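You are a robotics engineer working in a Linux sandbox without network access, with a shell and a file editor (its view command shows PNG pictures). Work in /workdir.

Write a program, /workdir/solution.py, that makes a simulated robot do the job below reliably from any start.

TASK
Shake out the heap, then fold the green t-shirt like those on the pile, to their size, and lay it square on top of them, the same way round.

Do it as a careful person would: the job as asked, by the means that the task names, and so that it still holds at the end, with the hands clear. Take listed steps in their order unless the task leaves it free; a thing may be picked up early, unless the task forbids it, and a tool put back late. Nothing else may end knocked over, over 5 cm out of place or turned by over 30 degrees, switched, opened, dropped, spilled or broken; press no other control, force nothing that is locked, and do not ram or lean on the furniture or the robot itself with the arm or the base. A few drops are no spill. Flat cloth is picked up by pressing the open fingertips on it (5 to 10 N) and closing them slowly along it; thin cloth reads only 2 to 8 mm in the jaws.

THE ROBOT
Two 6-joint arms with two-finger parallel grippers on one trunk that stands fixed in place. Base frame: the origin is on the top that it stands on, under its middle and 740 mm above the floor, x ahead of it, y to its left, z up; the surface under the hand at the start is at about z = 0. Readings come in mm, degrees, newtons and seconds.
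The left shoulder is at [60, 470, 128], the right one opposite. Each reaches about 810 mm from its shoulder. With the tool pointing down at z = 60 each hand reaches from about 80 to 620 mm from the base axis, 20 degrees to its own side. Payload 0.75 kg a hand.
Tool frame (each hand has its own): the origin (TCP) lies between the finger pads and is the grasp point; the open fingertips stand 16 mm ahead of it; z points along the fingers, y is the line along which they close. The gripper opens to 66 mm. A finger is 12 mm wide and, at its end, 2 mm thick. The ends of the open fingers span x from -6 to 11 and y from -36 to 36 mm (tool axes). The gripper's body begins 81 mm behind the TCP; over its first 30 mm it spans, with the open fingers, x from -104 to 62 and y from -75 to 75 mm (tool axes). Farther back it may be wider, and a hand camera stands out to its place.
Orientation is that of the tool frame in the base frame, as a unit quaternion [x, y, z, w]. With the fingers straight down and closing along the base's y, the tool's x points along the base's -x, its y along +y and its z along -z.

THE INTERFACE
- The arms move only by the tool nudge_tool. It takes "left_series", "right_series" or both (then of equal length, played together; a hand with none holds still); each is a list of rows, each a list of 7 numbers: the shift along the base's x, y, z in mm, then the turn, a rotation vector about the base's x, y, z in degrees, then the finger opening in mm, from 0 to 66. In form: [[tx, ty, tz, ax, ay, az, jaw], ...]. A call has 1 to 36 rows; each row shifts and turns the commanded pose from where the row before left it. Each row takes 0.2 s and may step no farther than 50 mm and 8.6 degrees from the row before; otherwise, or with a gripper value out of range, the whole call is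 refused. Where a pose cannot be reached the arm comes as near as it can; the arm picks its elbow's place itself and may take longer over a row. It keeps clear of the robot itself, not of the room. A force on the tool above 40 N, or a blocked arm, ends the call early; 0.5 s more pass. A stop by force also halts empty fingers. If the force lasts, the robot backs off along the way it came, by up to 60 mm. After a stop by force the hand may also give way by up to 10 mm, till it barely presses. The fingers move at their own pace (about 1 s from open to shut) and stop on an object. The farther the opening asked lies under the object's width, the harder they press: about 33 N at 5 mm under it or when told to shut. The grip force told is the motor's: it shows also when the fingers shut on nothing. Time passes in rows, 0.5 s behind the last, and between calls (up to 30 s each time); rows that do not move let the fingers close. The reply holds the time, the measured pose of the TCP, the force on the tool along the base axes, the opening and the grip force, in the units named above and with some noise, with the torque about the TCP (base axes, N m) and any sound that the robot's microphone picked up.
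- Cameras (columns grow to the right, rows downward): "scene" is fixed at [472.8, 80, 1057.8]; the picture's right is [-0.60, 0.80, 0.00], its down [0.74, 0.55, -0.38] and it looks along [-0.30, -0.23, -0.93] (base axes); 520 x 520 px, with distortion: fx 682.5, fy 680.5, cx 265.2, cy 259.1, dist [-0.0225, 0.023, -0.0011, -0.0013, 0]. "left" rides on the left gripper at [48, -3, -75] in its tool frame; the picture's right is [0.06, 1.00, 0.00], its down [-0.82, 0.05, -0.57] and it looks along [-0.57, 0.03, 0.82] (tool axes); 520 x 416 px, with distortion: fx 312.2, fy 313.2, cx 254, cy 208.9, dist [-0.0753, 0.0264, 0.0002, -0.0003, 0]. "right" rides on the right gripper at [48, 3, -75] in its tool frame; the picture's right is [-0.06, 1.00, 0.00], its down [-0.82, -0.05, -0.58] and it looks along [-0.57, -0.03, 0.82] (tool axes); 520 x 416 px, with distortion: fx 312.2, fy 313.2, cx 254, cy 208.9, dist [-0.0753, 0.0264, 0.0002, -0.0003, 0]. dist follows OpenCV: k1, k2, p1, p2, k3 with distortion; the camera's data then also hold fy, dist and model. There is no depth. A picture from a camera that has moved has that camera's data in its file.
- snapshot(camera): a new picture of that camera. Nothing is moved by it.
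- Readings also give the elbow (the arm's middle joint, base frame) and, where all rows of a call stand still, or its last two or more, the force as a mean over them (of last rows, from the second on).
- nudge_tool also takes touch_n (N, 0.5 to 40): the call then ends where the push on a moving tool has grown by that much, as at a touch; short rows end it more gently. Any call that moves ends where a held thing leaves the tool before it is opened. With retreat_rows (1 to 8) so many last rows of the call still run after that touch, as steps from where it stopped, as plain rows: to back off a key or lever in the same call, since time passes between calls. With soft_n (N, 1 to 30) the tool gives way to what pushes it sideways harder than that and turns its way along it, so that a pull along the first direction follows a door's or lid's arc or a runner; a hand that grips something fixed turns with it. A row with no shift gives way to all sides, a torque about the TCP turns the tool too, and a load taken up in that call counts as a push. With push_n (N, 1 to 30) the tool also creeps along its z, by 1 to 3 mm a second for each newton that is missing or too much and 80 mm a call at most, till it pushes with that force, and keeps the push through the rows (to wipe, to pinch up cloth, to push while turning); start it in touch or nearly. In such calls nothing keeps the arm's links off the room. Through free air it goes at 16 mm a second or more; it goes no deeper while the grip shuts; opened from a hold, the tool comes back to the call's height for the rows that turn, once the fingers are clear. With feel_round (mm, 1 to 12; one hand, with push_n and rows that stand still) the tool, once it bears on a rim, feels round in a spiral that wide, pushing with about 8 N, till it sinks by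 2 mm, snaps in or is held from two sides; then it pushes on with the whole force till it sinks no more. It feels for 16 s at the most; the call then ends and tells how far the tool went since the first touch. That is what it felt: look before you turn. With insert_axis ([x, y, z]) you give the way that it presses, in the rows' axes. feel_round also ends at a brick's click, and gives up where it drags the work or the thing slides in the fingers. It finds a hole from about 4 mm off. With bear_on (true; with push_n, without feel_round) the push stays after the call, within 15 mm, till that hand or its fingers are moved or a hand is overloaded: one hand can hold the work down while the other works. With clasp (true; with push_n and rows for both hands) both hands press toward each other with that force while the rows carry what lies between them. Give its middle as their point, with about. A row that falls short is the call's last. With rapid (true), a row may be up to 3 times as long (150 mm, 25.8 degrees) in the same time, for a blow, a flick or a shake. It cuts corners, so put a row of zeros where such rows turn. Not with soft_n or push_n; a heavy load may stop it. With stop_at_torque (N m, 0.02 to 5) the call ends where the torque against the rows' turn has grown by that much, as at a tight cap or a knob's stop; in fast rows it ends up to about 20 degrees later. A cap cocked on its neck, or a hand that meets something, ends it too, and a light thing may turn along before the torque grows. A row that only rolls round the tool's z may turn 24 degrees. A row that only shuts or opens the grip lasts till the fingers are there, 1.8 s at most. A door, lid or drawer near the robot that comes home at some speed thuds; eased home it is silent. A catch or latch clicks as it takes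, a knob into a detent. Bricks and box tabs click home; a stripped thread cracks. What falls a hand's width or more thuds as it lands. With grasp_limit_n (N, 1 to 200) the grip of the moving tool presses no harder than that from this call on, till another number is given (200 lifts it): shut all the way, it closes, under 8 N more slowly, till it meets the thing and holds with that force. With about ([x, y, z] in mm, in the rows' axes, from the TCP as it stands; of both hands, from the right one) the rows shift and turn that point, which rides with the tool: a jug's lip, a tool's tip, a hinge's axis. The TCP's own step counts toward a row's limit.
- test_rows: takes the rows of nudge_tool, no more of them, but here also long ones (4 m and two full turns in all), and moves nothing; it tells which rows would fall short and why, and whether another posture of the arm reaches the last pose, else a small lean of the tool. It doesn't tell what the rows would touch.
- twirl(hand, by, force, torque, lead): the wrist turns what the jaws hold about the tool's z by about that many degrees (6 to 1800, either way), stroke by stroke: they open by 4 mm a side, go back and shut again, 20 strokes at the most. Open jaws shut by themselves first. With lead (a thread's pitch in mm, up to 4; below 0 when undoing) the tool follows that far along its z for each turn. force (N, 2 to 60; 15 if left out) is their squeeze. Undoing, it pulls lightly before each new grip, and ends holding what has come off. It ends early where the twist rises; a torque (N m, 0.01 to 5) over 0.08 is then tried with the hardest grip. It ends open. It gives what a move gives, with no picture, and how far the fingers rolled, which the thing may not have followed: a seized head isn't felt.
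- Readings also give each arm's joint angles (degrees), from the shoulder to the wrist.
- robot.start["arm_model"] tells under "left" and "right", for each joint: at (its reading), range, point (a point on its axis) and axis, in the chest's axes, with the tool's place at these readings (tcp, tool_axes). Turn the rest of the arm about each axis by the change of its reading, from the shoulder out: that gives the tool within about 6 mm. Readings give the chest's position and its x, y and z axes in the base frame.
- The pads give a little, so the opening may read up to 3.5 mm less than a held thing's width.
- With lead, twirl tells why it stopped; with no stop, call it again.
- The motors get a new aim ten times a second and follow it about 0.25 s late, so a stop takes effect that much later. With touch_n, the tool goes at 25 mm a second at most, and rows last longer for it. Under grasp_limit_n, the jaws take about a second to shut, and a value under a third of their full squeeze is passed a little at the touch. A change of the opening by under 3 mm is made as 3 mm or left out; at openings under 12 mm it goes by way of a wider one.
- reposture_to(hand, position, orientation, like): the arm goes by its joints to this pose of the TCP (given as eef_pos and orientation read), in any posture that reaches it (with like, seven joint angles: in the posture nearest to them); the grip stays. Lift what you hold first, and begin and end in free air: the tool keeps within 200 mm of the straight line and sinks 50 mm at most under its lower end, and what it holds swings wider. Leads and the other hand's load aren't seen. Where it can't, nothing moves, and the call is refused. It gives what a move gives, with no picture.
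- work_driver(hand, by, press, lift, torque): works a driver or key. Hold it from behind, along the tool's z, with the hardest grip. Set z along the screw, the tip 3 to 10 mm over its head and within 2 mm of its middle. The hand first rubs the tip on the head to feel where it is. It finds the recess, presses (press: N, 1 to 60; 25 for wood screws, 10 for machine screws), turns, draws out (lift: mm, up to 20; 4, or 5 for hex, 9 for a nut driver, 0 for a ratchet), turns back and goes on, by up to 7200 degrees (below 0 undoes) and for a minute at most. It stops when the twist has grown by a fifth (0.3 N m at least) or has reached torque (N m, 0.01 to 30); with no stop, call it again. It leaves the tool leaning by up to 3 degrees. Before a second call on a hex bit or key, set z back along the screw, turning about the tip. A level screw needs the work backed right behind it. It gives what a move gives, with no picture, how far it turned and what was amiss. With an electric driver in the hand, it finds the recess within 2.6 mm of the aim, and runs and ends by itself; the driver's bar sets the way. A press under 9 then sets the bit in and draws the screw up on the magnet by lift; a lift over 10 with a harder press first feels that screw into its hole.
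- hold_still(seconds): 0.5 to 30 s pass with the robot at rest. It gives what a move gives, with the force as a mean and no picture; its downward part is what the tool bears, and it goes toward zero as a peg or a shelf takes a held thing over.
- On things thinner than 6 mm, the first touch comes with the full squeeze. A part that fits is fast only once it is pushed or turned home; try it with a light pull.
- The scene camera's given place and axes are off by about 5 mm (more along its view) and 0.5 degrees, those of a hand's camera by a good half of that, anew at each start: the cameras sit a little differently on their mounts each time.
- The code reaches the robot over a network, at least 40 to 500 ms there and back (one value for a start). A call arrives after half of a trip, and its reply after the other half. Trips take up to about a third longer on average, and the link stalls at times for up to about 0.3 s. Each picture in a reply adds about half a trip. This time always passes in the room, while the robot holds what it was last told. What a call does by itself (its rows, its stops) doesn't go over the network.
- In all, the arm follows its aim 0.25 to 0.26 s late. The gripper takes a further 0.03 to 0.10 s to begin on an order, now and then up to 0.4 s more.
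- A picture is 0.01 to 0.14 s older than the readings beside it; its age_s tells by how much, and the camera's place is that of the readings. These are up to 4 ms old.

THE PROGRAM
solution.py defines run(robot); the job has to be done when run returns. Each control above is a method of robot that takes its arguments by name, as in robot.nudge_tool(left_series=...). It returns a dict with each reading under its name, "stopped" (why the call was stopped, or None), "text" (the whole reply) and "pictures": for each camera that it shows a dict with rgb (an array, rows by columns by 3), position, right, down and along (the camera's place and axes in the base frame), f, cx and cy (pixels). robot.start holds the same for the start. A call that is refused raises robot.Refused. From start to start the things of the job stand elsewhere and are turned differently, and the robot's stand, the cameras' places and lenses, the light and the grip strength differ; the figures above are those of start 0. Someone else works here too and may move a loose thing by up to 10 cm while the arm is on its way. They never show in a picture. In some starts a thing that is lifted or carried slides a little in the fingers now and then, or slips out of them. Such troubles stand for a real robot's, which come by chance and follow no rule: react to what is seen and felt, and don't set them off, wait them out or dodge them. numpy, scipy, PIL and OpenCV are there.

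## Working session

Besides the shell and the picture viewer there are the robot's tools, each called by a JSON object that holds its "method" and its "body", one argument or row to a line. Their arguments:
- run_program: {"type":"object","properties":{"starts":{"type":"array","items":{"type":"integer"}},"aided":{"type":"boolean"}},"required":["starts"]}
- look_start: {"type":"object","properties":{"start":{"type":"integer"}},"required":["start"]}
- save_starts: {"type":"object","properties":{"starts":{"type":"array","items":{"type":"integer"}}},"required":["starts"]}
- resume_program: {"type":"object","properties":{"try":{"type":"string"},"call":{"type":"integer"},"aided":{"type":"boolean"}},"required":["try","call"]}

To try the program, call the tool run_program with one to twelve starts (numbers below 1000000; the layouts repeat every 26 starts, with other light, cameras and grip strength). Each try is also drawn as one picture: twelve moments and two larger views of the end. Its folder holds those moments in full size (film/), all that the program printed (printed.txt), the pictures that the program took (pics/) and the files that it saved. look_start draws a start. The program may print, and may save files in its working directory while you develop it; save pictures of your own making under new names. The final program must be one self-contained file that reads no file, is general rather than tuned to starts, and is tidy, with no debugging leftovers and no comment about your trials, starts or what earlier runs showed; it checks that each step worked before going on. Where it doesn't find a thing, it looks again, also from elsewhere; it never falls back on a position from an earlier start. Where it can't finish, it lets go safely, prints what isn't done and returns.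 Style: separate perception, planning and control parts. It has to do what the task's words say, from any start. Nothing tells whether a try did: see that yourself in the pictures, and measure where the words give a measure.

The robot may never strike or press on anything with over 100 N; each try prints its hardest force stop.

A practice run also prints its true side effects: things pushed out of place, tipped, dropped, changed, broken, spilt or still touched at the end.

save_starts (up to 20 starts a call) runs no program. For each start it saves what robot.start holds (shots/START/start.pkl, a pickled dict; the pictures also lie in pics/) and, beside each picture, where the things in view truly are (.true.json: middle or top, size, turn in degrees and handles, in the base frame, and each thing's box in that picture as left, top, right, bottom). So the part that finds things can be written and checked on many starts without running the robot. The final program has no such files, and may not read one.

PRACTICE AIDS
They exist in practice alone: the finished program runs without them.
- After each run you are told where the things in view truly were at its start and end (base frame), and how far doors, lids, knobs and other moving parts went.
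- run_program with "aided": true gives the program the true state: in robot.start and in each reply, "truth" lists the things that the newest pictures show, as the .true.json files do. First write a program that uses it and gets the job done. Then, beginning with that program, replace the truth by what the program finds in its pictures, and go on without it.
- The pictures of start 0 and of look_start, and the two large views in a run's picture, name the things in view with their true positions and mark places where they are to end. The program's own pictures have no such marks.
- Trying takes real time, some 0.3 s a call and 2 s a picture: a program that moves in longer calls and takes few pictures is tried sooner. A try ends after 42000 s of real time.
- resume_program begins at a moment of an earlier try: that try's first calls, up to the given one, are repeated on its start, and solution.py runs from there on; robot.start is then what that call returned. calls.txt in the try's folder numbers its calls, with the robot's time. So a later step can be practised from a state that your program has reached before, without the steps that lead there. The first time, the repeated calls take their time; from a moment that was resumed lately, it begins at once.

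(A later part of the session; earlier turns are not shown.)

```bash
cd /workdir && cat src/d_move.py src/e_task.py
```

```text
# ----------------------------------------------------------------------------- control

OPEN, EMPTY, PRESS = 66.0, 1.0, 7.0
TAUT_LAG, HOLD_LAG = 21.0, 12.0


class Hands:
    """Moves the hands and keeps track of what they were last told."""

    def __init__(self, robot, planner):
        self.robot, self.planner, self.reading = robot, planner, robot.start
        self.aim = {hand: self.pose(hand) for hand in HANDS}
        self.jaw = {hand: OPEN for hand in HANDS}

    def pose(self, hand):
        axes = Rotation.from_quat([self.reading[hand + "_orientation"]]).as_matrix()
        return poses_of(self.reading[hand + "_eef_pos"] + TIP * axes[:, :, 2], axes)[0]

    def holds(self, hand):
        return self.jaw[hand] == 0 and self.reading[hand + "_grip_width"] > EMPTY

    def camera(self, name):
        return Camera(self.robot.snapshot(camera=name)["pictures"][name], name in HANDS)

    def play(self, poses, **options):
        """Sends one row for each pose; raises Setback if the robot stops on the way."""
        for first in range(0, max(map(len, poses.values())), 36):
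            series = {}
            for hand in poses:
                part = np.vstack([self.aim[hand], poses[hand][first:first + 36]])
                axes = axes_of(part)
                turns = Rotation.from_matrix(axes[1:] @ np.swapaxes(axes[:-1], 1, 2)).as_rotvec(degrees=True)
                shifts = np.diff(part[:, :3] - TIP * axes[:, :, 2], axis=0)
                series[hand + "_series"] = np.c_[shifts, turns, np.full(len(shifts), self.jaw[hand])].tolist()
                self.aim[hand] = part[-1]
            self.reading = self.robot.nudge_tool(**series, **options)
            if self.reading["stopped"] or "out of reach" in self.reading["text"]:
                self.aim.update({hand: self.pose(hand) for hand in poses})
                raise Setback(self.reading["stopped"] or "a pose was out of reach")

    def move(self, waypoints, step=44.0, **options):
        """Goes through the waypoints together, by this many mm a row at most."""
        ways = {hand: np.vstack([self.aim[hand], way]) for hand, way in waypoints.items()}
        lengths = []
        for way in ways.values():
            way[:, 3] = np.unwrap(way[:, 3], period=360)
            axes = Rotation.from_matrix(axes_of(way))
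            lengths += [norm(np.diff(way[:, :3], axis=0)) / step, np.degrees((axes[1:] * axes[:-1].inv()).magnitude()) / 7.5]
        clock = np.r_[0, np.cumsum(np.max(lengths, axis=0) + 1e-6)]
        ticks = np.linspace(0, clock[-1], int(clock[-1]) + 2)[1:]
        self.play({hand: np.transpose([np.interp(ticks, clock, c) for c in way.T]) for hand, way in ways.items()}, **options)

    def settle(self, goals):
        """Makes up for what the soft joints leave the fingertips short of their goals."""
        errors = {hand: goal[:2] - self.pose(hand)[:2] for hand, goal in goals.items()}
        if max(map(norm, errors.values())) > 3:
            self.move({hand: shifted(self.aim[hand], np.clip(error, -12, 12)) for hand, error in errors.items()})

    def travel(self, goals):
        """Takes the empty hands to these poses, one after the other if need be."""
        goals = {h: goal for h, goal in goals.items() if norm(goal[:3] - self.aim[h][:3]) > 1
                 or norm(wrap(goal[3:] - self.aim[h][3:])) > 1}
        self.jaw.update({hand: OPEN for hand in goals})
        while goals:
            choices = [goals] + [{hand: goal} for hand, goal in goals.items() if len(goals) > 1]
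            route = next(filter(None, (self.planner.route(self.aim, choice) for choice in choices)), None)
            if route is None:
                raise Setback("there is no free way for the hands")
            self.move(route)
            goals = {hand: goal for hand, goal in goals.items() if hand not in route}

    def rest(self, **others):
        """Takes the hands out of the scene camera's view, but for those that are given another pose."""
        self.travel({hand: others.get(hand, self.planner.rest(hand)) for hand in HANDS})

    def work_jaws(self, jaws, rows=1, **options):
        self.jaw.update(jaws)
        self.play({hand: np.tile(self.aim[hand], (rows, 1)) for hand in jaws}, **options)

    def press(self, jaws):
        """Lets the open fingertips sink until they bear on the cloth."""
        for _ in range(4):
            before = {hand: self.pose(hand)[2] for hand in jaws}
            self.work_jaws(jaws, rows=2, push_n=PRESS)
            if all(self.reading[h + "_ft_force"][2] > PRESS or before[h] - self.pose(h)[2] < 1 for h in jaws):
                return

    def pinch(self, poses, holds):
        """Presses the open fingertips on the cloth and shuts them; after a miss, again farther in."""
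        missing = list(poses)
        for attempt in range(3):
            jaws = {hand: holds[hand].jaw + 4 * attempt for hand in missing}
            goals = {hand: shifted(poses[hand], at(7 * attempt * holds[hand].inward, 3) - 7 * axes_of(poses[hand])[0, :, 2])
                     for hand in missing}
            self.jaw.update(jaws)
            self.move({hand: [shifted(goal, (0, 0, 25)), goal] for hand, goal in goals.items()}, step=14)
            self.settle(goals)
            self.press(jaws)
            self.work_jaws(dict.fromkeys(jaws, 0), push_n=PRESS)
            for hand in missing:
                pointing = axes_of(self.aim[hand])[0, :, 2]
                self.aim[hand] = shifted(self.aim[hand], pointing * ((self.pose(hand) - self.aim[hand])[:3] @ pointing))
            missing = [hand for hand in missing if not self.holds(hand)]
            if not missing:
                return
        raise Setback("the fingers shut on nothing")

    def carry(self, waypoints, step=30.0):
        self.move(waypoints, step)
        if not all(map(self.holds, waypoints)):
            raise Setback("the cloth slipped out of the fingers")

    def stretch(self, widest):
        """Parts the hands until the cloth holds them back, and returns the span that keeps it just taut."""
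        def parted(extra):
            way = unit((self.aim["left"] - self.aim["right"])[:2])
            return {hand: shifted(self.aim[hand], SIDE[hand] * extra / 2 * way) for hand in HANDS}

        while True:
            wider = {h: pose for h, pose in parted(18).items() if self.planner.slack(h, pose)[0] > 0}
            if wider:
                self.carry(wider)
            span = norm((self.aim["left"] - self.aim["right"])[:2])
            lag = span - norm((self.pose("left") - self.pose("right"))[:2])
            if lag > TAUT_LAG:
                self.carry(parted(HOLD_LAG - lag))
                return span + HOLD_LAG - lag
            if span > widest or not wider:
                return span

    def shake(self, times):
        stroke = np.array([-1, -1, 0, 0] * times)[:, None] * (0, 0, SHAKE_DEPTH, 0, 0, 0)
        self.play({hand: self.aim[hand] + stroke for hand in HANDS}, rapid=True)

    def let_go(self, retreats):
        self.work_jaws({hand: self.reading[hand + "_grip_width"] + 20 for hand in retreats})
        self.move(retreats, step=25)

    def get_clear(self):
        """Sets down whatever is still held, opens the fingers and raises them off the cloth."""
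        for hand in filter(self.holds, HANDS):
            low = np.tile(self.aim[hand], (12, 1))
            low[:, 2] = np.linspace(low[0, 2], min(low[0, 2], 40), len(low))
            slack = self.planner.slack(hand, low)[0]
            with suppress(Setback):
                self.move({hand: low[np.logical_and.accumulate(slack >= min(slack[0], 0))]})
        for hand in HANDS:
            if self.jaw[hand] == 0:
                with suppress(Setback):
                    self.work_jaws({hand: 30})
            if self.aim[hand][2] < APPROACH:
                with suppress(Setback):
                    homeward = unit(self.planner.arms[hand].shoulder[:2] - self.aim[hand][:2])
                    self.move({hand: shifted(self.aim[hand], at(20 * homeward, APPROACH - self.aim[hand][2]))})


# ----------------------------------------------------------------------------- looking

def ring(centre, radius, height):
    return at(centre + radius * direction(np.arange(0, 360, 22.5)), height)


class Eyes:
    """Finds the pile and the shirt, moving a hand's camera where the scene camera does not suffice."""

    LOOKOUTS = [(300, 270), (300, -270), (130, 250), (130, -250), (300, 0)]

    def __init__(self, hands, planner):
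        self.hands, self.planner = hands, planner
        self.scene_error = np.zeros(2)

    def from_above(self, points, candidates=HANDS):
        """A picture of these points from a hand above them, and where its fingertips are."""
        views = {hand: self.planner.viewpoint(hand, points) for hand in candidates}
        hand = min(views, key=lambda h: views[h][0])
        if views[hand][0] >= FORBIDDEN:
            raise Setback("no hand can look there")
        self.hands.rest(**{hand: views[hand][1]})
        return self.hands.camera(hand), self.hands.pose(hand)[:3]

    def find_pile(self):
        def pictures():
            self.hands.rest()
            yield from map(self.hands.camera, ("scene",) + HANDS)
            for place in self.LOOKOUTS:
                yield self.from_above(ring(np.array(place), 130, PILE_TOP))[0]

        for camera in pictures():
            view = TopView(camera, PILE_TOP)
            for cloth in (Cloth(view, green) for green in regions(view.green, 8000)):
                if area(cloth.print) > 1800:
                    pile = self.measure_pile(ring(cloth.centre, 120, PILE_TOP))
                    if pile is not None:
                        return pile
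        raise GiveUp("the pile was not found")

    def measure_pile(self, rim):
        """The top of the pile as seen from straight above this place, with its box; None if it is not there."""
        for attempt in range(4):
            view = TopView(self.from_above(rim)[0], PILE_TOP)
            found = [Cloth(view, green) for green in regions(view.green, 12000)]
            found = [cloth for cloth in found if area(cloth.print) > 1800]
            if not found:
                return None
            top = min(found, key=lambda cloth: norm(cloth.centre - rim.mean(0)[:2]))
            if top.star is None:
                rim = ring(top.centre, 130, PILE_TOP)
                continue
            box = Box(top.outline, heading(top.star - MAP_POINTS[top.print].mean(0)))
            if attempt and norm(box.origin - rim.mean(0)[:2]) < 25 and area(top.mask) > 0.75 * box.size.prod():
                return top, box
            corners = box.corners()
            rim = at(np.linspace(corners, np.roll(corners, 1, 0), 4, endpoint=False).reshape(-1, 2), PILE_TOP)
        return None

    def table_view(self, camera, height):
        """A top view with the pile blanked out."""
        view, corners = TopView(camera, height), self.planner.pile.corners(12)
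        eye, level = camera.position[:2], camera.position[2]
        shadow = np.vstack([corners, eye + (corners - eye) * (level - height) / (level - PILE_TOP)])
        blank = region_of(cv2.convexHull(shadow.astype(np.float32))[:, 0])
        view.green &= ~blank
        view.seen &= ~blank
        return view

    def find_shirt(self, height):
        self.hands.rest()
        scene = self.hands.camera("scene")
        scene.position[:2] -= self.scene_error
        view, lookouts = self.table_view(scene, height), self.LOOKOUTS[::-1]
        for extra_looks in range(len(lookouts) + 1):
            found = regions(view.green, 9000)
            if found:
                shirt = Cloth(view, found[0])
                pile = self.planner.pile
                hidden = shirt.hidden[(abs(pile.local(shirt.hidden)) > pile.size / 2 + 22).any(1)]
                if len(hidden) < 40 or extra_looks >= 3:
                    return shirt
                place = hidden[np.argmin(norm(hidden - hidden.mean(0)))]
            else:
                place = np.array(lookouts[extra_looks % len(lookouts)])
            camera, tip = self.from_above(ring(place, 110, height))
            register(camera, tip, view, place)
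            view.fill_from(self.table_view(camera, height))
        raise GiveUp("the shirt was not found")

    def offset(self, hand, view, focus):
        """Where the view has the cloth under this hand, less where the hand finds it."""
        offset, agreement = local_offset(self.hands.camera(hand), view, focus)
        if agreement < AGREEMENT:
            raise Setback("the cloth is not where it was seen")
        return offset[:2]


# ----------------------------------------------------------------------------- the job

AGREEMENT = 0.35
SHAKES = 2
DRAG = 0


class Job:
    def __init__(self, robot):
        self.planner = Planner(robot.start)
        self.hands = Hands(robot, self.planner)
        self.eyes = Eyes(self.hands, self.planner)
        self.matcher = PatternMatcher()
        self.shaken = False

    @property
    def pile_side(self):
        return int(np.sign(self.planner.pile.origin[1]))

    def workplace(self):
        """Where the middle of the hem is to lie: ahead of the trunk, with the sleeve clear of the pile."""
        corners = self.planner.pile.corners()
        beside = corners[corners[:, 0] > 330, 1] if (corners[:, 0] < 330).all() else corners[:, 1]
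        room = min(self.pile_side * beside, default=np.inf)
        return Frame((HEM_LINE, self.pile_side * np.clip(room - 250, -125, -60)), 0)

    def cheapest(self, alternatives):
        lowest, best = FORBIDDEN, None
        for holds in alternatives:
            if sum(hold.price for hold in holds.values()) < lowest:
                cost, ways = self.planner.carry(holds)
                if cost < lowest:
                    lowest, best = cost, (ways, holds)
        if best is None:
            raise Setback("the shirt lies out of reach")
        return best

    def take(self, shirt, alternatives, anchored=False):
        """Pinches the shirt in the cheapest of some ways, and returns each hand's poses from there on.

        The ways follow the cloth as the hands find it; anchored ones keep their planned ends.
        """
        ways, holds = self.cheapest(alternatives)
        self.hands.rest(**{hand: way[0] for hand, way in ways.items()})
        self.hands.move({hand: way[1] for hand, way in ways.items()})
        offsets = {hand: self.eyes.offset(hand, shirt.view, way[2, :2]) for hand, way in ways.items()}
        self.eyes.scene_error += 0.5 * np.mean(list(offsets.values()), axis=0)
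        for hand, way in ways.items():
            share = np.clip(np.linspace(1.5, -1.5, len(way)), 0, 1)[:, None] if anchored else 1
            way[:, :2] -= share * offsets[hand]
        self.hands.pinch({hand: way[2] for hand, way in ways.items()}, holds)
        return {hand: way[3:] for hand, way in ways.items()}

    def put(self, ways, settle=True):
        self.hands.carry({hand: way[:-1] for hand, way in ways.items()})
        if settle:
            self.hands.settle({hand: way[-2] for hand, way in ways.items()})
        self.hands.let_go({hand: way[-1] for hand, way in ways.items()})

    def shake_out(self, shirt, grips, goal, hang):
        ways = self.take(shirt, plan_shake_out(grips, goal, hang), anchored=True)
        self.hands.carry({hand: way[:-len(hang.way_down) - 1] for hand, way in ways.items()}, step=44)
        span = self.hands.stretch(hang.span + 50)
        if hang.shakes:
            self.hands.shake(hang.shakes)
            span = self.hands.stretch(hang.span + 50)
        self.shaken = True
        ways, _ = self.cheapest(plan_lay_down(self.hands.aim, goal, hang.way_down, span))
        self.put({hand: way[3:] for hand, way in ways.items()}, settle=False)

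    def spread(self):
        """Shakes the shirt out and works on it until it lies flat on its front at the workplace."""
        goal = self.workplace()
        for _ in range(7):
            try:
                shirt = self.eyes.find_shirt(4)
                folded, flat = self.matcher.search(shirt)
                lie = flat if flat.match > max(0.85, folded[0].match - 0.03) else folded[0]
                front_up = area(shirt.print) > 2200
                square = abs(wrap(lie.frame.angle)) < 25
                if not self.shaken or lie.match < 0.78:
                    self.shake_out(shirt, sorted(shirt.diagonal(), key=lambda tip: -tip[1]), goal)
                elif square and not front_up and lie is flat:
                    if lie.frame.origin[0] < HEM_LINE + 30 and abs(wrap(lie.frame.angle)) < 10:
                        return shirt, lie
                    self.put(self.take(shirt, plan_pull_hem(shirt, lie, goal)))
                elif square and not front_up and shirt.star is not None and lie.beyond(STAR) > 0:
                    self.put(self.take(shirt, plan_open_collar(shirt, lie)))
                else:
                    self.lay_anew(shirt, lie, front_up, goal)
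            except Setback:
                self.hands.get_clear()
        raise GiveUp("the shirt could not be spread flat")

    def lay_anew(self, shirt, lie, front_up, goal):
        """Takes the shirt by its sleeves and lays it on its front, or a quarter turn on the way there."""
        tips = [shirt.tip_near(lie.place(np.multiply(SLEEVE_TIP, (1, side)))) for side in (1, -1)]
        if front_up:
            tips.reverse()
        if abs(wrap(heading(tips[0] - tips[1]) - 90)) > 115:
            tips.reverse()
            goal = Frame((295, -250 * self.pile_side), 90 * self.pile_side)
        self.shake_out(shirt, tips, goal)

    def fold_sides(self, shirt, lie):
        side, width = self.pile_side, self.planner.pile.size[1]
        frame = goal = lie.frame
        if DRAG:
            goal = Frame(frame.world((0, side * DRAG)), frame.angle)
        self.put(self.take(shirt, plan_side_fold(shirt, frame, side, [width / 2] * 2, goal)))
        shirt = self.eyes.find_shirt(8)
        lie = self.matcher.refine(shirt, Lie(*goal.origin, goal.angle, 90 * side, width / 2))
        lines = [width / 2 + 0.6 * (width / 2 - shirt.edge(lie.frame, along, side)) for along in (40, 320)]
        self.put(self.take(shirt, plan_side_fold(shirt, lie.frame, -side, lines, lie.frame)))
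        return lie.frame.angle

    def fold_across(self, angle):
        shirt = self.eyes.find_shirt(12)
        strip = Box(shirt.outline, angle)
        self.put(self.take(shirt, plan_cross_fold(shirt, strip, self.planner.pile.size[0] - 7)))
        return strip.angle

    def locate_pile(self, hand):
        """The pile's box as this hand finds it from close above each of its ends."""
        top, box = self.eyes.measure_pile(ring(self.planner.pile.origin, 120, PILE_TOP)) or self.eyes.find_pile()
        self.planner.pile = box
        ends = []
        for along in (60, -60):
            place = box.world((along, 0))
            self.hands.rest(**{hand: self.planner.hover(hand, at(place, PILE_TOP + 70))})
            ends.append(place - self.eyes.offset(hand, top.view, place))
        return Frame(np.mean(ends, axis=0), heading(ends[0] - ends[1]))

    def stack(self, angle):
        hand = HANDS[self.pile_side < 0]
        goal = self.locate_pile(hand)
        shirt = self.eyes.find_shirt(18)
        packet = Box(shirt.outline, angle)
        fold = -shirt.edge(Frame(packet.origin, packet.angle + 90), 0, 1)
        pinch = at(packet.world((fold + STACK_INSET, 0)), 12)
        self.put(self.take(shirt, plan_stacking(hand, pinch, packet, goal), anchored=True))
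        self.eyes.from_above(ring(goal.origin, 120, PILE_TOP + 30))

    def do(self):
        self.hands.get_clear()
        self.planner.pile = self.eyes.find_pile()[1]
        self.stack(self.fold_across(self.fold_sides(*self.spread())))


def run(robot):
    job = Job(robot)
    try:
        job.do()
    except (GiveUp, Setback, robot.Refused) as reason:
        print("Not done:", reason)
    with suppress(Setback, robot.Refused):
        job.hands.get_clear()
        job.hands.rest()
```

```bash
cd /workdir && cat src/dev.py src/exp.py tools/make.py tools/fake.py tools/all.py tools/crop.py tools/toff.py; ls runs
```

```text
# ============================ development only
import time as _time, json as _json, traceback as _tb
_log=open('log.txt','w'); _t0=_time.time(); _S={'n':0,'truth':[]}
def log(*a): print(*a,file=_log,flush=True)
def _I(v): return np.round(np.array(v,float)).astype(int).tolist()
class _Robot:
    def __init__(s,r): s.r=r; s.start=r.start; s.Refused=r.Refused; s.keep(r.start)
    def keep(s,l):
        for t in l.get('truth') or []:
            k=t['name']+('top' if t['name'].startswith('folded') and t['centre'][2]>30 else ''); _S[k]=t
        return l
    def nudge_tool(s,**k):
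        l=s.keep(s.r.nudge_tool(**k)); _S['n']+=1
        for ln in l['text'].split('\n'):
            if not any(k in ln.split(':')[0] for k in('clock','eef','orient','ft_','grip_w','finger_f','joint angles','joints allow','elbow','chest','mean force','so far')): log('     !',ln[:200])
        return l
    def snapshot(s,**k): _S['n']+=1; return s.keep(s.r.snapshot(**k))
def _tee():
    t=_S.get('green t-shirt')
    if t:
        K=np.array(t['corners'])[:,:2]
        log('     tee own',_I(t['own_corners']),'neck',_I(t['neck']),'open',t['lies_open'],'top',t['top_z'],'corners',_I(K),'sides',_I(norm(K-np.roll(K,1,0))))
def _pile():
    t=_S.get('folded green t-shirttop')
    return (_I(t['centre'][:2]),wrap(t['yaw']+90)) if t else None
def _wrap(cls,name,after=None,before=None):
    f=getattr(cls,name) if cls else globals()[name]
    def g(*a,**k):
        if before: before(*a,**k)
        t=_time.process_time()
        try: r=f(*a,**k)
        except (Setback,GiveUp) as e:
            if not getattr(e,'told',0): log('SETBACK in',name,':',e); e.told=1
            raise
        _S['cpu']=_time.process_time()-t
        if after: after(r,*a,**k)
        return r
    if cls: setattr(cls,name,g)
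    else: globals()[name]=g
def _show(tag):
    def f(r,s,*a,**k):
        l=s.reading; o='%s #%d t%.1f w%.0f'%(tag,_S['n'],l['clock'],_time.time()-_t0)
        for h in (a[0] if a and isinstance(a[0],dict) else HANDS): o+=' | %s %s c%s F%s w%.1f'%(h[0],_I(s.pose(h)[:3]),_I(np.r_[s.aim[h][:3],wrap(s.aim[h][3:])]),_I(l[h+'_ft_force']),l[h+'_grip_width'])
        log(o.replace(', ',','))
    return f
for _n in('pinch','carry','shake','settle','press'): _wrap(Hands,_n,_show(_n))
_wrap(Hands,'work_jaws',lambda r,s,j,**k: _show('  shut')(r,s,j) if min(j.values())==0 and not all(map(s.holds,j)) else None)
_wrap(Hands,'play'); _wrap(Hands,'travel'); _wrap(Job,'take'); _wrap(Eyes,'offset'); _wrap(Eyes,'from_above')
_wrap(None,'register',lambda r,c,tip,v,f,*a,**k: log('  register #%d'%_S['n'],_I(tip),None if r[0] is None else _I(r[0]),'agree %.2f cpu %.1f'%(r[1],_S['cpu'])))
_wrap(None,'local_offset',lambda r,c,v,f: log('  offset #%d'%_S['n'],_I(f),_I(r[0]),'agree %.2f'%r[1]))
_wrap(Planner,'carry',lambda r,s,holds: log('  plan cost %.1f cpu %.1f'%(r[0],_S['cpu']),*[(h[0],_I(np.r_[w[2,:2],wrap(w[2,3:])]),_I(np.r_[w[-2,:2],wrap(w[-2,3:])])) for h,w in r[1].items()]))
_wrap(Eyes,'find_shirt',lambda r,s,*a: (log('LOOK #%d'%_S['n'],'centre',_I(r.centre),'area',_I(area(r.mask)),'print',_I(area(r.print)),'star',None if r.star is None else _I(r.star),'scene error',_I(s.scene_error)),_tee()))
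_wrap(Eyes,'measure_pile',lambda r,*a: log('PILE #%d'%_S['n'],r and (_I(r[1].origin),round(r[1].angle,1),_I(r[1].size),'star',_I(r[1].local(r[0].star))),'true',_pile()))
_wrap(Job,'locate_pile',lambda r,*a: log('PILE close',_I(r.origin),round(r.angle,1),'true',_pile()))
_wrap(PatternMatcher,'search',lambda r,*a: log('  lie',_I(r[0][0].numbers),'%.2f'%r[0][0].match,'flat',_I(r[1].numbers[:3]),'%.2f'%r[1].match))
for _n in [n for n in list(globals()) if n.startswith('plan_')]:
    _wrap(None,_n,before=lambda *a,_n=_n,**k: log(_n.upper(),*[(_I(x.origin),round(x.angle,1),_I(getattr(x,'size',0))) if isinstance(x,Frame) else _I(x) for x in a if not isinstance(x,(Cloth,Lie,str,Hang,Hold,dict)) and not (isinstance(x,list) and isinstance(x[0],Hold))]))
_run=run
def run(robot):
    if _KEYS:
        p=robot.start['pictures']; k=p['left']['f']*7+p['scene']['f']+3*p['scene']['position'][0]
        v=_KEYS[min(_KEYS,key=lambda q:abs(q-k))]; log('VARIANT',v); exec(v,globals())
    r=_Robot(robot)
    try: _run(r)
    except Exception as e: log(_tb.format_exc()); print('CRASH',repr(e)[:150])
    r.snapshot(camera='scene'); log('END #%d'%_S['n'],'pile',_pile()); _tee()

# ============================ experiment
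MODE='tent'; W=80; STYLE='across'; SH=0; DEPTH=20; D=66; JAW=30
TENT_IN=[(300,375),(385,325),(385,270),(330,205),(270,155),(190,135),(110,125),(118,90),(150,50),(190,14)]
TENT_OUT=[(150,375),(110,325),(110,270),(165,205),(225,160),(300,135),(385,125),(378,90),(345,50),(305,14)]
def shoulders_down(w):
    L=np.interp(w,[55,80,125],[430,410,388])-12
    return [(150,L+45),(70,L+30),(0,L+10),(2,L-30),(40,L-80),(100,L-140),(160,L-195),(220,L-250),(280,L-305),(L-70,52),(L-35,26),(L-5,12)]
def _do(self):
    self.hands.get_clear(); self.planner.pile=self.eyes.find_pile()[1]; goal=self.workplace(); look=self.eyes.find_shirt
    def sleeves(shirt,tips,path,shakes=2): self.shake_out(shirt,[tip_grip(shirt,t,DEPTH) for t in tips],goal,Hang(360,415,395,shakes,path))
    shirt=look(4); sleeves(shirt,sorted(shirt.diagonal(),key=lambda t:-t[1]),TENT_IN if MODE=='tent' else LAY_OUT)
    shirt=look(4)
    if MODE=='tent':
        f=Frame(shirt.star,180); grips=[]
        for side in(-1,1):
            e=shirt.edge(Frame(f.origin,f.angle-90),-side*W,1); inset=8 if STYLE=='across' else 13
            grips.append(Hold(at([f.world((e-inset,side*W))],0),f.angle+(90 if STYLE=='across' else 0)+side*20,-f.along,jaw=JAW))
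        self.shake_out(shirt,grips,goal,Hang(2*W-35,2*W-5,470,SH,shoulders_down(W)))
        shirt=look(4); self.matcher.search(shirt)
    else:
        lie=self.matcher.refine(shirt,Lie(*goal.origin,0,0,55)); f=lie.frame; holds={}
        for h in HANDS:
            p=shirt.star-D*f.along+SIDE[h]*W*f.across; q=f.world((345+D,SIDE[h]*W+f.local(shirt.star)[1]*.5)); L=norm(q-p)
            tr=np.array([at(p+(q-p)*t,6+z*L) for t,z in((0,0),(.05,.12),(.15,.26),(.3,.36),(.45,.4),(.6,.33),(.75,.22),(.9,.1),(1,.025))])
            holds[h]=Hold(tr,f.angle+90,f.along,jaw=JAW,lean=trailing(tr,.7))
        off=self.eyes.offset; self.eyes.offset=lambda h,*a: (self.hands.camera(h),np.zeros(2))[1]
        self.put(self.take(shirt,[holds])); self.eyes.offset=off
        shirt=look(4); self.matcher.search(shirt)
        sleeves(shirt,[shirt.extreme(np.array([0.2,s])) for s in(1,-1)],TENT_OUT,1); shirt=look(4)
        hem=shirt.extreme(np.array([-1,0]))[0]
        self.put(self.take(shirt,plan_pull_hem(shirt,Lie(hem+10,goal.origin[1],0),Frame(goal.origin-(10,0),0)))); shirt=look(4); self.matcher.search(shirt)
Job.do=_do
"""make.py final | make.py [start='python statements' ...] : builds solution.py (with logging unless final)"""
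import sys,pickle,glob
src=''.join(open(f).read() for f in sorted(glob.glob('/workdir/src/?_*.py')))
if sys.argv[1:]!=['final']:
    K={}
    for a in sys.argv[1:]:
        s,v=a.split('=',1); p=pickle.load(open(f'/workdir/shots/{s}/start.pkl','rb'))['pictures']
        K[round(float(p['left']['f']*7+p['scene']['f']+3*p['scene']['position'][0]),1)]=v
    assert len(K)==len(sys.argv)-1
    src+=''.join(open(f).read() for f in glob.glob('/workdir/src/exp.py'))+open('/workdir/src/dev.py').read()+f'_KEYS={K!r}\n'; print([int(a.split('=')[0]) for a in sys.argv[1:]])
open('/workdir/solution.py','w').write(src)
"""fake.py starts...: kinematic stand-in with drawn pictures and an ideal cloth, to catch errors before a real try"""
import sys,json,pickle,numpy as np,os,time,cv2
from scipy.spatial.transform import Rotation as Rot
from geo import project
class Fake:
    class Refused(Exception): pass
    def __init__(s,st,G):
        s.G=G; s.start=pickle.load(open(f'/workdir/shots/{st}/start.pkl','rb')); T={}; s.rng=np.random.default_rng(st+int(os.environ.get('SEED',0))*1000)
        for k in range(st%26,46,26):
          for c in ['scene','left','right']:
            for t in json.load(open(f'/workdir/shots/{k}/pics/000_{c}.true.json'))['things']:
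                key=t['name']+('top' if t['name'].startswith('folded') and t['centre'][2]>30 else '')
                if k==st or key not in T: T[key]=t
        s.T=T; s.start['truth']=list(T.values()); s.l=dict(s.start); s.l['text']='clock: 0'; s.mount={}
        for h in('left','right'):
            R=Rot.from_quat(s.l[h+'_orientation']).as_matrix(); p=s.start['pictures'][h]
            s.mount[h]=((np.array(p['position'])-s.l[h+'_eef_pos'])@R,np.array([p[k] for k in('right','down','along')])@R)
        t=T['green t-shirt']; a,b=np.array(t['own_corners'])[2:,:2]; F=G['Frame']((a+b)/2,G['heading'](a-b))
        s.polys=[F.world([(125,0),(60,40),(30,75),(-30,75),(-60,40),(-125,0),(-60,-40),(0,-60),(60,-40)])]; s.marks=[]; s.z=3
        p=T['folded green t-shirttop']; s.pile=G['Frame'](p['centre'][:2],p['yaw']+90); s.B=p['centre'][1]<0; s.shakes=0; s.worst=99; s.gap=99; s.sides=0
        for n in [n for n in G if n.startswith('plan_') and n!='plan_lay_down']:
            def g(*a,_f=G[n],_n=n,**k): s.op=(_n,a); return _f(*a,**k)
            G[n]=g
        J=G['Job'].__init__
        def init(j,r): J(j,r); s.job=j
        G['Job'].__init__=init
    def apply(s):
        n,a=s.op; G=s.G; Lie=G['Lie']; s.marks=[]; N=lambda *v: s.rng.normal(size=len(v))*v*float(os.environ.get('NOISE',1))
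        if n=='plan_shake_out':
            g=a[1]; s.shakes+=1; s.lie=L=Lie(*(np.r_[g.origin,g.angle]+N(8,10,3)),0,60); s.polys=L.layers()
            if s.B and s.shakes<3: s.marks=[(L.frame.world([(190,40),(190,-40),(262,-20),(262,20)]),(250,250,250))]
            else: s.marks=[(L.place(np.array([(338,7),(338,-7),(352,-7),(352,7.)])),(240,215,40))]
        elif n=='plan_open_collar': s.lie=Lie(*(s.lie.numbers[:3]+N(3,3,1))); s.polys=s.lie.layers()
        elif n=='plan_pull_hem': s.lie=Lie(*a[2].origin,0); s.polys=s.lie.layers()
        elif n=='plan_side_fold':
            s.sides+=1; g=a[4]; s.lie=Lie(*(np.r_[g.origin,g.angle]+N(3,4,1)),90*a[2],95); s.polys=s.lie.layers()
            if s.sides>1: s.polys=[s.lie.frame.world([(0,95),(403,95),(430,55),(419,0),(430,-55),(403,-95),(0,-95)])]
        elif n=='plan_cross_fold': s.polys=[s.lie.frame.world([(208,95),(403,95),(430,55),(419,0),(430,-55),(403,-95),(208,-95)])]
        elif n=='plan_stacking': s.polys=[]
    def nudge_tool(s,**k):
        s.l=dict(s.l); B={}; done=False; G=s.G
        for h in('left','right'):
            rows=k.get(h+'_series'); P=[]
            def pose():
                R=Rot.from_quat([s.l[h+'_orientation']]).as_matrix(); return G['poses_of'](s.l[h+'_eef_pos']+16*R[:,:,2],R)[0]
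            if rows:
                assert len(rows)<=36; f=3 if k.get('rapid') else 1; n=len(rows)
                for r in rows:
                    assert np.linalg.norm(r[:3])<=50*f and np.linalg.norm(r[3:6])<=8.6*f and 0<=r[6]<=66,r
                    done|=s.l[h+'_grip_width']==3 and r[6]>3
                    s.l[h+'_eef_pos']=list(np.array(s.l[h+'_eef_pos'])+r[:3]); s.l[h+'_orientation']=list((Rot.from_rotvec(r[3:6],degrees=True)*Rot.from_quat(s.l[h+'_orientation'])).as_quat()); s.l[h+'_grip_width']=max(r[6],3); P.append(pose())
            m,B[h]=s.job.planner.slack(h,P or [pose()])
            if rows and s.l['clock']>0:
                s.worst=min(s.worst,m.min())
                if m.min()<-5: G['log']('FAKE slack',h,m.min().round(),np.round(P[m.argmin()]))
        g=G['gaps'](B['left'],B['right']).min(); s.gap=min(s.gap,g)
        if g<5: G['log']('FAKE gap',g)
        if done: s.apply()
        s.l['clock']+=.2*n+.5
        return s.l
    def snapshot(s,camera):
        p=dict(s.start['pictures'][camera]); at=s.G['at']
        if camera!='scene':
            R=Rot.from_quat(s.l[camera+'_orientation']).as_matrix(); o,A=s.mount[camera]
            p['position']=s.l[camera+'_eef_pos']+R@o; p['right'],p['down'],p['along']=A@R.T
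        H,W=p['rgb'].shape[:2]; uv=np.stack(np.meshgrid(np.arange(W),np.arange(H)),-1).astype(float)
        n=cv2.undistortPoints(uv.reshape(-1,1,2),np.array([[p['f'],0,p['cx']],[0,p['fy'],p['cy']],[0,0,1]]),np.array(p['dist'],float)).reshape(H,W,2)
        ray=at(n,1.)@np.array([p[k] for k in('right','down','along')]); im=np.full((H,W,3),185,np.uint8); o=np.array(p['position']); g=(50,110,60)
        for z,items in((s.z,[(q,g) for q in s.polys]+s.marks),(50,[(s.pile.world([(-114,95),(90,95),(114,50),(104,0),(114,-50),(90,-95),(-114,-95)]),g),(s.pile.world([(-70,38),(25,0),(-70,-38)]),(250,250,250)),(s.pile.world([(22,7),(36,7),(36,-7),(22,-7)]),(240,215,40))])):
            tex=np.zeros((1400,1400,3),np.uint8)
            for q,c in items: cv2.fillPoly(tex,[np.round(q+700).astype(np.int32)],c)
            w=(o[:2]+ray[...,:2]*((z-o[2])/np.minimum(ray[...,2:],-1e-3))+700).astype(np.float32); L=cv2.remap(tex,w,None,cv2.INTER_NEAREST); m=L.any(-1); im[m]=L[m]
        if camera!='scene': im[s.G['behind_fingers'](n[...,0]*.95,n[...,1]-.02)]=25
        p['rgb']=im
        return {'pictures':{camera:p}}
if __name__=='__main__':
    for st in sys.argv[1:]:
        os.makedirs('/tmp/fk/'+st,exist_ok=True); os.chdir('/tmp/fk/'+st)
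        G={'__name__':'__main__'}; exec(compile(open('/workdir/solution.py').read(),'/workdir/solution.py','exec'),G)
        t=time.time()
        try: r=Fake(int(st),G)
        except KeyError as e: print(st,'no truth',e); continue
        G['run'](r)
        print(st,'t %.0f cpu %.0f slack %.0f gap %.0f'%(r.l['clock'],time.time()-t,r.worst,r.gap),r.op[0] if hasattr(r,'op') else '',[l.strip()[:90] for l in open('log.txt') if 'SETBACK' in l or 'FAKE' in l][:3],flush=True)
"""all.py N mm run first starts...: the looks (scene pictures) of each start from the first on, packed"""
import sys,glob
from geo import *
n=int(sys.argv[1]); mm=float(sys.argv[2]); run=sys.argv[3]; sl=slice(*[int(x) if x else None for x in sys.argv[4].split(':')]); ims=[]
for st in sys.argv[5:]:
    prev=None
    for f in sorted(glob.glob(f'/workdir/runs/{run}_start{st}/pics/*scene.png'))[sl]:
        im=topdown(loadpic(f),z=4,xr=(20,560),yr=(-200,350) if int(st)%26 in(1,7,8,15,19,21) else (-360,190),mm=mm,grid=False)
        g=im[...,1].astype(int)>im[...,2]*1.2
        if prev is not None and (g^prev).mean()<.004: continue
        prev=g; cv2.putText(im,'%s %s'%(st,f.split('/')[-1][:3]),(3,14),0,0.5,(0,0,255),1); ims.append(im)
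cv2.imwrite('/workdir/view/a.png',sheet(ims,n))
"""crop.py N mm run start:pic ...: rectified pictures of the workplace with a grid"""
import sys,glob
from geo import *
n=int(sys.argv[1]); mm=float(sys.argv[2]); run=sys.argv[3]; ims=[]
for a in sys.argv[4:]:
    st,ks=a.split(':')
    for k in ks.split(','):
        f=sorted(glob.glob(f'/workdir/runs/{run}_start{st}/pics/{int(k):03d}_*.png'))[-1]
        im=topdown(loadpic(f),z=4,xr=(30,540),yr=(-200,340) if int(st)%26 in(1,7,8,15,19,21) else (-350,190),mm=mm)
        cv2.putText(im,'%s %s'%(st,k),(23,28),0,0.5,(0,0,255),1); ims.append(im)
cv2.imwrite('/workdir/view/a.png',sheet(ims,n))
"""toff.py run start:call ...: hand picture with green mask and edge points"""
from tsee import *
ims=[]
for a in sys.argv[1:]:
  for f in sorted(glob.glob('/workdir/runs/'+a)):
    c=Camera(loadpic(f),True); im=np.ascontiguousarray(c.rgb[:,:,::-1]); r=c.cloth_edge_rays()
    from geo import project
    g=is_green(cv2.GaussianBlur(c.rgb,(0,0),1.2)).astype(np.uint8); cv2.drawContours(im,cv2.findContours(g,1,1)[0],-1,(255,0,0),1)
    if len(r):
        for u in project(loadpic(f),c.position+100*r): cv2.circle(im,tuple(np.round(u).astype(int).tolist()),2,(0,0,255),-1)
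    cv2.putText(im,f.split('/')[3][4:]+' '+f.split('/')[-1][:-4],(3,14),0,0.5,(0,0,255),1); ims.append(cv2.resize(im,None,fx=.7,fy=.7,interpolation=3))
cv2.imwrite('/workdir/view/a.png',sheet(ims,4))
004_start25
005_start17
005_start25
005_start7
006_start1
006_start17
006_start18
006_start25
006_start4
006_start6
007_start17
007_start4
007_start6
007_start7
008_start17
008_start21
008_start25
008_start4
008_start6
008_start7
009_start17
009_start21
009_start25
009_start4
009_start6
009_start7
010_start10
010_start11
010_start12
010_start13
010_start14
010_start16
010_start20
010_start24
010_start25
010_start4
010_start5
010_start6
011_start10
011_start12
011_start14
011_start16
011_start18
011_start20
011_start22
011_start24
011_start25
011_start3
011_start4
011_start6
013_start1
013_start10
013_start12
013_start14
013_start16
013_start18
013_start3
013_start4
013_start5
013_start6
013_start7
013_start9
014_start10
014_start12
014_start14
014_start16
014_start18
014_start20
014_start22
014_start3
014_start4
014_start5
014_start6
014_start9
```

```bash
cd /workdir/tools && grep -h VARIANT ../runs/014_start*/log.txt; ls ../runs/014_start*/ -d; for s in 3 4 5 6 9 10 12 14 16 18 20 22; do echo $s $(grep VARIANT ../runs/014_start$s/log.txt); done; cat geo.py tsee.py
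```

```text
VARIANT W=125;STYLE="along"
VARIANT W=150;DEPTH=28
VARIANT MODE="top";W=68
VARIANT MODE="top";W=68;JAW=24;DEPTH=28
VARIANT MODE="top";W=80;D=56
VARIANT MODE="top";W=68;D=72;JAW=36;DEPTH=28
VARIANT MODE="top";W=80;D=50;JAW=34
VARIANT W=75
VARIANT W=75;STYLE="along";JAW=26
VARIANT W=100;DEPTH=28
VARIANT W=100;STYLE="along";SH=1
VARIANT W=125;SH=1;DEPTH=28
../runs/014_start10/
../runs/014_start12/
../runs/014_start14/
../runs/014_start16/
../runs/014_start18/
../runs/014_start20/
../runs/014_start22/
../runs/014_start3/
../runs/014_start4/
../runs/014_start5/
../runs/014_start6/
../runs/014_start9/
3 VARIANT W=75
4 VARIANT W=75;STYLE="along";JAW=26
5 VARIANT W=100;DEPTH=28
6 VARIANT W=100;STYLE="along";SH=1
9 VARIANT W=125;SH=1;DEPTH=28
10 VARIANT W=125;STYLE="along"
12 VARIANT W=150;DEPTH=28
14 VARIANT MODE="top";W=68
16 VARIANT MODE="top";W=68;JAW=24;DEPTH=28
18 VARIANT MODE="top";W=80;D=56
20 VARIANT MODE="top";W=68;D=72;JAW=36;DEPTH=28
22 VARIANT MODE="top";W=80;D=50;JAW=34
import numpy as np, cv2, json, pickle
def project(p, P):
    P=np.asarray(P,float)-np.asarray(p['position'])
    z=P@np.asarray(p['along']); x=P@np.asarray(p['right'])/z; y=P@np.asarray(p['down'])/z
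    k1,k2,p1,p2,k3=p['dist']; r2=x*x+y*y; g=1+k1*r2+k2*r2**2+k3*r2**3
    u=p['cx']+p['f']*(x*g+2*p1*x*y+p2*(r2+2*x*x)); v=p['cy']+p['fy']*(y*g+p1*(r2+2*y*y)+2*p2*x*y)
    u=np.where((z>0)&(r2<2.5),u,-1e4)
    return np.stack([u,v],-1)
def topdown(p,z=0,xr=(-300,750),yr=(-750,750),mm=3,grid=True):
    xs=np.arange(xr[1],xr[0],-mm); ys=np.arange(yr[1],yr[0],-mm)
    X,Y=np.meshgrid(xs,ys,indexing='ij')
    uv=project(p,np.stack([X,Y,X*0+z],-1)).astype(np.float32)
    im=cv2.remap(p['rgb'][:,:,::-1].copy(),uv[...,0],uv[...,1],cv2.INTER_CUBIC)
    if grid:
        o=im.copy()
        for x in range(-1000,1000,100):
            r=int((xr[1]-x)/mm); cv2.line(o,(0,r),(im.shape[1],r),(255,0,0) if x else (0,0,255),1); cv2.putText(im,str(x),(0,r),0,0.35,(0,255,255),1)
            c=int((yr[1]-x)/mm); cv2.line(o,(c,0),(c,im.shape[0]),(255,0,0) if x else (0,0,255),1); cv2.putText(im,str(x),(c,10),0,0.35,(0,255,255),1)
        im=cv2.addWeighted(im,.75,o,.25,0)
    return im
def loadpic(path):
    p=json.load(open(path.replace('.png','.json'))); p['rgb']=cv2.imread(path)[:,:,::-1].copy()
    return p
def sheet(ims,n):
    ims=list(ims)
    h=max(i.shape[0] for i in ims); w=max(i.shape[1] for i in ims)
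    ims=[cv2.copyMakeBorder(i,0,h-i.shape[0],0,w-i.shape[1],0) for i in ims]
    while len(ims)%n: ims.append(ims[0]*0)
    return np.vstack([np.hstack(ims[i:i+n]) for i in range(0,len(ims),n)])
"""tsee.py N mm glob...: shows segmentation and pattern fit on scene pictures"""
import sys,glob,time
from geo import loadpic,sheet
exec(open('/workdir/src/a_base.py').read()+open('/workdir/src/b_see.py').read())
def show(view,mm,sg=-1,x=(0,580),y=(-420,180)):
    im=np.ascontiguousarray(view.rgb[:,:,::-1]); k=CELL/mm
    im=cv2.resize(im,None,fx=k,fy=k,interpolation=cv2.INTER_CUBIC if k>1 else cv2.INTER_AREA)
    px=lambda p:np.round(((np.array(p)-MAP_CORNER)/CELL+.5)*k-.5).astype(np.int32)
    def fin():
        yy=y if sg<0 else (-y[1],-y[0]); a,b=px((x[0],yy[0])),px((x[1],yy[1]))
        return np.ascontiguousarray(im[a[1]:b[1],a[0]:b[0]].transpose(1,0,2)[::-1,::-1])
    return im,px,fin
if __name__=='__main__':
    n=int(sys.argv[1]); mm=float(sys.argv[2]); M=PatternMatcher(); ims=[]
    for g in sys.argv[3:]:
      for f in sorted(glob.glob('/workdir/runs/'+g)):
        t=time.time(); st=int(f.split('/')[3].split('start')[1].split('_')[0]); sg=1 if st%26 in(1,7,8,15,19,21) else -1
        v=TopView(Camera(loadpic(f),False)); R=regions(v.green&(MAP_POINTS[...,1]*sg>-135),5000)
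        if not R: continue
        c=Cloth(v,R[0]); fo,fl=M.search(c); im,px,fin=show(v,mm,sg); best=fo[0] if fo[0].match>fl.match+.02 else fl
        for L in best.layers(): cv2.polylines(im,[px(L)],True,(0,0,255),1)
        for p,s in c.tips(): cv2.circle(im,tuple(px(p).tolist()),int(1+4*s),(255,0,0),1)
        if c.star is not None: cv2.circle(im,tuple(px(c.star).tolist()),7,(255,0,255),1)
        im=fin(); cv2.putText(im,'%d %s f%.2f o%.2f p%d h%d'%(st,f.split('/')[-1][:3],fo[0].match,fl.match,area(c.print),len(c.hidden)),(3,12),0,.42,(0,0,160),1); ims.append(im)
        print(st,f.split('/')[-1][:3],np.round(best.numbers).astype(int),'star',None if c.star is None else np.round(best.frame.local(c.star)-best.frame.local(best.place(STAR))),'%.1fs'%(time.time()-t))
    cv2.imwrite('/workdir/view/a.png',sheet(ims,n))
```

View /workdir/start0/pics/000_scene.png

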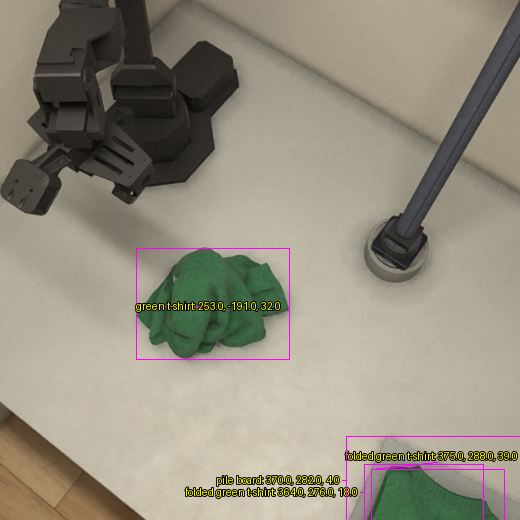

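```bash
cd /workdir/tools && export OMP_NUM_THREADS=1; cat ../runs/014_start20/log.txt | cut -c1-220 | head -60; python all.py 5 1.8 014 1:6 14 20 18 22
```

```text
VARIANT MODE="top";W=68;D=72;JAW=36;DEPTH=28
PILE #6 ([350, 351], -162.1, [217, 178], 'star', [27, 2]) true ([341, 348], -162.0)
LOOK #8 centre [206, -161] area 27680 print 0 star None scene error [0, 0]
     tee own [[278, -156, 1], [206, -163, 1], [152, -60, 1], [252, -237, 1]] neck [116, -135, 5] open 0.21 top 111.0 corners [[299, -212], [154, -40], [101, -113], [268, -260]] sides [57, 225, 90, 222]
PLAN_SHAKE_OUT ([65, -60], 0.0, 0)
  plan cost 22.9 cpu 1.2 ('l', [160, -76, -94, 0, 11], [337, 148, -90, 0, 11]) ('r', [259, -238, -58, 0, -11], [337, -268, -75, 0, 0])
  offset #11 [160, -76] [2, -6] agree 0.87
  offset #12 [259, -238] [6, 3] agree 0.77
settle #14 t22.8 w34 | l [158,-65,13] c[156,-75,10,-94,0,11] F[-1,8,0] w30.0 | r [254,-243,14] c[254,-241,10,-58,0,-11] F[0,0,1] w30.0
press #18 t26.8 w82 | l [158,-72,-2] c[156,-75,10,-94,0,11] F[-1,8,6] w30.0 | r [254,-240,0] c[254,-241,10,-58,0,-11] F[0,-2,9] w30.0
pinch #19 t32.4 w188 | l [157,-75,-2] c[156,-77,-2,-94,0,11] F[-1,4,9] w3.4 | r [254,-238,0] c[253,-240,0,-58,0,-11] F[0,0,10] w4.1
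carry #20 t35.2 w234 | l [287,113,379] c[290,121,395,-90,24,11] F[0,-1,-2] w3.4 | r [291,-238,381] c[289,-240,395,-90,0,-22] F[0,-1,-3] w3.5
carry #21 t36.0 w245 | l [288,123,384] c[290,130,395,-90,24,11] F[2,-6,6] w3.4 | r [291,-244,386] c[289,-249,395,-90,0,-22] F[4,4,4] w3.5
carry #22 t36.8 w256 | l [287,131,382] c[290,139,395,-90,24,11] F[3,-7,6] w3.4 | r [291,-254,387] c[289,-258,395,-90,0,-22] F[4,4,5] w3.5
carry #23 t37.6 w267 | l [287,140,382] c[290,148,395,-90,24,11] F[3,-7,5] w3.4 | r [291,-263,388] c[289,-267,395,-90,0,-22] F[4,3,5] w3.5
carry #24 t38.4 w276 | l [287,148,383] c[290,157,395,-90,24,11] F[2,-7,6] w3.4 | r [292,-273,388] c[289,-276,395,-90,0,-22] F[4,4,4] w3.4
carry #25 t39.2 w286 | l [287,157,384] c[290,166,395,-90,24,11] F[2,-7,6] w3.4 | r [291,-282,389] c[289,-285,395,-90,0,-22] F[4,4,4] w3.4
carry #26 t40.1 w298 | l [288,168,383] c[290,175,395,-90,24,11] F[2,-6,5] w3.4 | r [291,-291,390] c[289,-294,395,-90,0,-22] F[4,3,4] w2.9
shake #27 t42.5 w324 | l [287,171,385] c[290,175,395,-90,24,11] F[-3,4,-6] w3.4 | r [287,-289,390] c[289,-294,395,-90,0,-22] F[-3,-1,-6] w2.9
carry #28 t43.4 w333 | l [288,175,384] c[290,184,395,-90,24,11] F[1,-6,5] w3.4 | r [290,-295,390] c[289,-303,395,-90,0,-22] F[4,3,4] w2.9
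PLAN_LAY_DOWN ([65, -60], 0.0, 0) [[150, 375], [70, 335], [0, 300], [3, 265], [45, 208], [90, 160], [140, 112], [185, 77], [230, 46], [272, 14]] 487
  plan cost 22.3 cpu 0.6 ('l', [290, 184, -90, 24, 11], [337, 184, -90, 0, 11]) ('r', [289, -303, -90, 0, -22], [337, -304, -90, -12, -33])
carry #29 t49.0 w406 | l [326,184,9] c[337,184,14,-90,0,11] F[-4,1,1] w3.4 | r [327,-303,10] c[337,-304,14,-90,-12,-33] F[-4,1,1] w2.9
LOOK #33 centre [225, -56] area 96480 print 552 star [333, -47] scene error [2, -1]
     tee own [[73, -219, 7], [68, 85, 2], [320, 189, 9], [343, -260, 7]] neck [240, -36, 6] open 0.68 top 27.0 corners [[352, -276], [323, 207], [67, 96], [73, -219]] sides [285, 484, 279, 315]
  plan cost 33.6 cpu 0.6 ('l', [258, 17, -102, 0, 11], [486, 28, -102, 0, 22]) ('r', [265, -119, -87, 0, -33], [494, -108, -87, -12, -22])
settle #39 t63.6 w472 | l [255,22,5] c[261,15,16,-102,0,11] F[-3,5,1] w35.6 | r [265,-123,12] c[267,-124,15,-87,0,-33] F[0,1,2] w35.7
press #42 t66.6 w519 | l [257,18,2] c[261,15,16,-102,0,11] F[-3,6,7] w35.4 | r [267,-119,1] c[267,-124,15,-87,0,-33] F[-3,-6,8] w35.6
pinch #43 t68.0 w545 | l [258,16,1] c[260,12,2,-102,0,11] F[-3,4,10] w2.9 | r [268,-117,0] c[267,-115,1,-87,0,-33] F[-2,-4,10] w2.0
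carry #44 t71.0 w589 | l [474,30,3] c[486,28,12,-102,0,22] F[-8,6,2] w2.8 | r [486,-109,0] c[494,-108,12,-87,-12,-22] F[-7,-4,1] w2.0
settle #45 t71.8 w600 | l [484,25,3] c[498,26,12,-102,0,22] F[-9,7,2] w2.8 | r [494,-107,-1] c[502,-107,12,-87,-12,-22] F[-10,-5,0] w2.0
LOOK #49 centre [308, -38] area 128512 print 0 star None scene error [2, -1]
     tee own [[108, -206, 9], [102, 97, 2], [404, 190, 4], [367, -156, 11]] neck [508, -13, 2] open 0.88 top 24.0 corners [[505, -121], [404, 202], [97, 102], [108, -206]] sides [406, 338, 323, 308]
  lie [105, -53, 1, 305, 177] 0.96 flat [104, -53, 2] 0.91
PLAN_SHAKE_OUT ([65, -60], 0.0, 0)
  plan cost 10.7 cpu 1.0 ('l', [411, 166, -88, 0, 11], [370, 148, -90, 0, 11]) ('r', [377, -197, 72, 0, 11], [370, -268, 90, 0, 11])
  offset #52 [411, 166] [3, -10] agree 1.00
  offset #53 [377, -197] [4, -2] agree 0.95
settle #55 t85.4 w654 | l [404,178,2] c[416,178,10,-88,0,11] F[-6,2,3] w29.5 | r [369,-199,3] c[374,-196,10,72,0,11] F[-3,-2,2] w30.0
press #56 t86.4 w666 | l [405,177,2] c[416,178,10,-88,0,11] F[-5,3,8] w29.3 | r [371,-197,1] c[374,-196,10,72,0,11] F[-5,-4,9] w29.8
pinch #57 t88.2 w695 | l [409,177,1] c[416,176,2,-88,0,11] F[-6,4,10] w2.9 | r [373,-195,0] c[374,-194,1,72,0,11] F[-1,-2,10] w4.2
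carry #58 t90.8 w735 | l [284,118,380] c[290,122,395,-90,24,11] F[-1,2,-5] w2.8 | r [292,-238,382] c[289,-240,395,90,0,22] F[-1,0,-3] w4.1
carry #59 t91.7 w745 | l [283,125,383] c[290,131,395,-90,24,11] F[2,-7,6] w2.8 | r [292,-245,387] c[289,-249,395,90,0,22] F[4,3,5] w4.1
carry #60 t92.5 w753 | l [284,134,384] c[290,140,395,-90,24,11] F[2,-6,5] w2.8 | r [292,-253,388] c[289,-258,395,90,0,22] F[3,4,4] w4.1
carry #61 t93.3 w760 | l [284,142,383] c[290,149,395,-90,24,11] F[2,-6,5] w2.8 | r [292,-263,387] c[289,-267,395,90,0,22] F[3,3,5] w4.1
carry #62 t94.1 w767 | l [285,151,385] c[290,158,395,-90,24,11] F[3,-8,7] w2.8 | r [291,-271,389] c[289,-276,395,90,0,22] F[4,4,4] w4.1
carry #63 t94.9 w776 | l [283,158,384] c[290,167,395,-90,24,11] F[2,-9,6] w2.8 | r [290,-278,389] c[289,-285,395,90,0,22] F[4,5,4] w4.1
carry #64 t95.8 w785 | l [281,165,384] c[290,176,395,-90,24,11] F[2,-11,6] w2.8 | r [288,-286,389] c[289,-294,395,90,0,22] F[4,7,4] w4.1
shake #65 t97.3 w799 | l [272,174,379] c[290,176,395,-90,24,11] F[-2,-1,-6] w2.8 | r [282,-285,388] c[289,-294,395,90,0,22] F[-3,3,-6] w4.1
carry #66 t98.1 w807 | l [273,174,379] c[290,185,395,-90,24,11] F[0,-11,3] w2.8 | r [283,-289,389] c[289,-303,395,90,0,22] F[1,8,0] w4.1
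carry #67 t98.9 w814 | l [273,172,381] c[290,179,395,-90,24,11] F[-4,-1,-6] w2.8 | r [283,-289,389] c[289,-297,395,90,0,22] F[-2,5,-2] w4.1
PLAN_LAY_DOWN ([65, -60], 0.0, 0) [[150, 375], [110, 325], [110, 270], [165, 205], [225, 160], [300, 135], [385, 125], [378, 90], [345, 50], [305, 14]] 476
  plan cost 10.2 cpu 0.6 ('l', [290, 179, -90, 24, 11], [370, 178, -90, 0, 11]) ('r', [289, -297, 90, 0, 22], [370, -298, 90, 0, 22])
carry #68 t104.7 w883 | l [358,174,7] c[370,178,14,-90,0,11] F[6,-8,-1] w2.7 | r [364,-290,8] c[370,-298,14,90,0,22] F[5,7,-1] w3.9
LOOK #72 centre [348, -54] area 74300 print 0 star None scene error [4, -4]
     tee own [[267, -253, 2], [221, 51, 2], [345, 193, 11], [337, -185, 28]] neck [460, -8, 2] open 0.52 top 39.0 corners [[418, -220], [347, 200], [214, 56], [267, -253]] sides [155, 426, 196, 314]
PLAN_PULL_HEM ([55, -60], 0.0, 0)
  plan cost 1.6 cpu 0.3 ('l', [241, 36, -45, 0, 0], [73, 77, -45, -12, 0]) ('r', [289, -231, 45, 0, 0], [73, -197, 45, 0, 0])
  offset #75 [241, 36] [2, -6] agree 1.00
  offset #76 [289, -231] [-2, 6] agree 1.00
```

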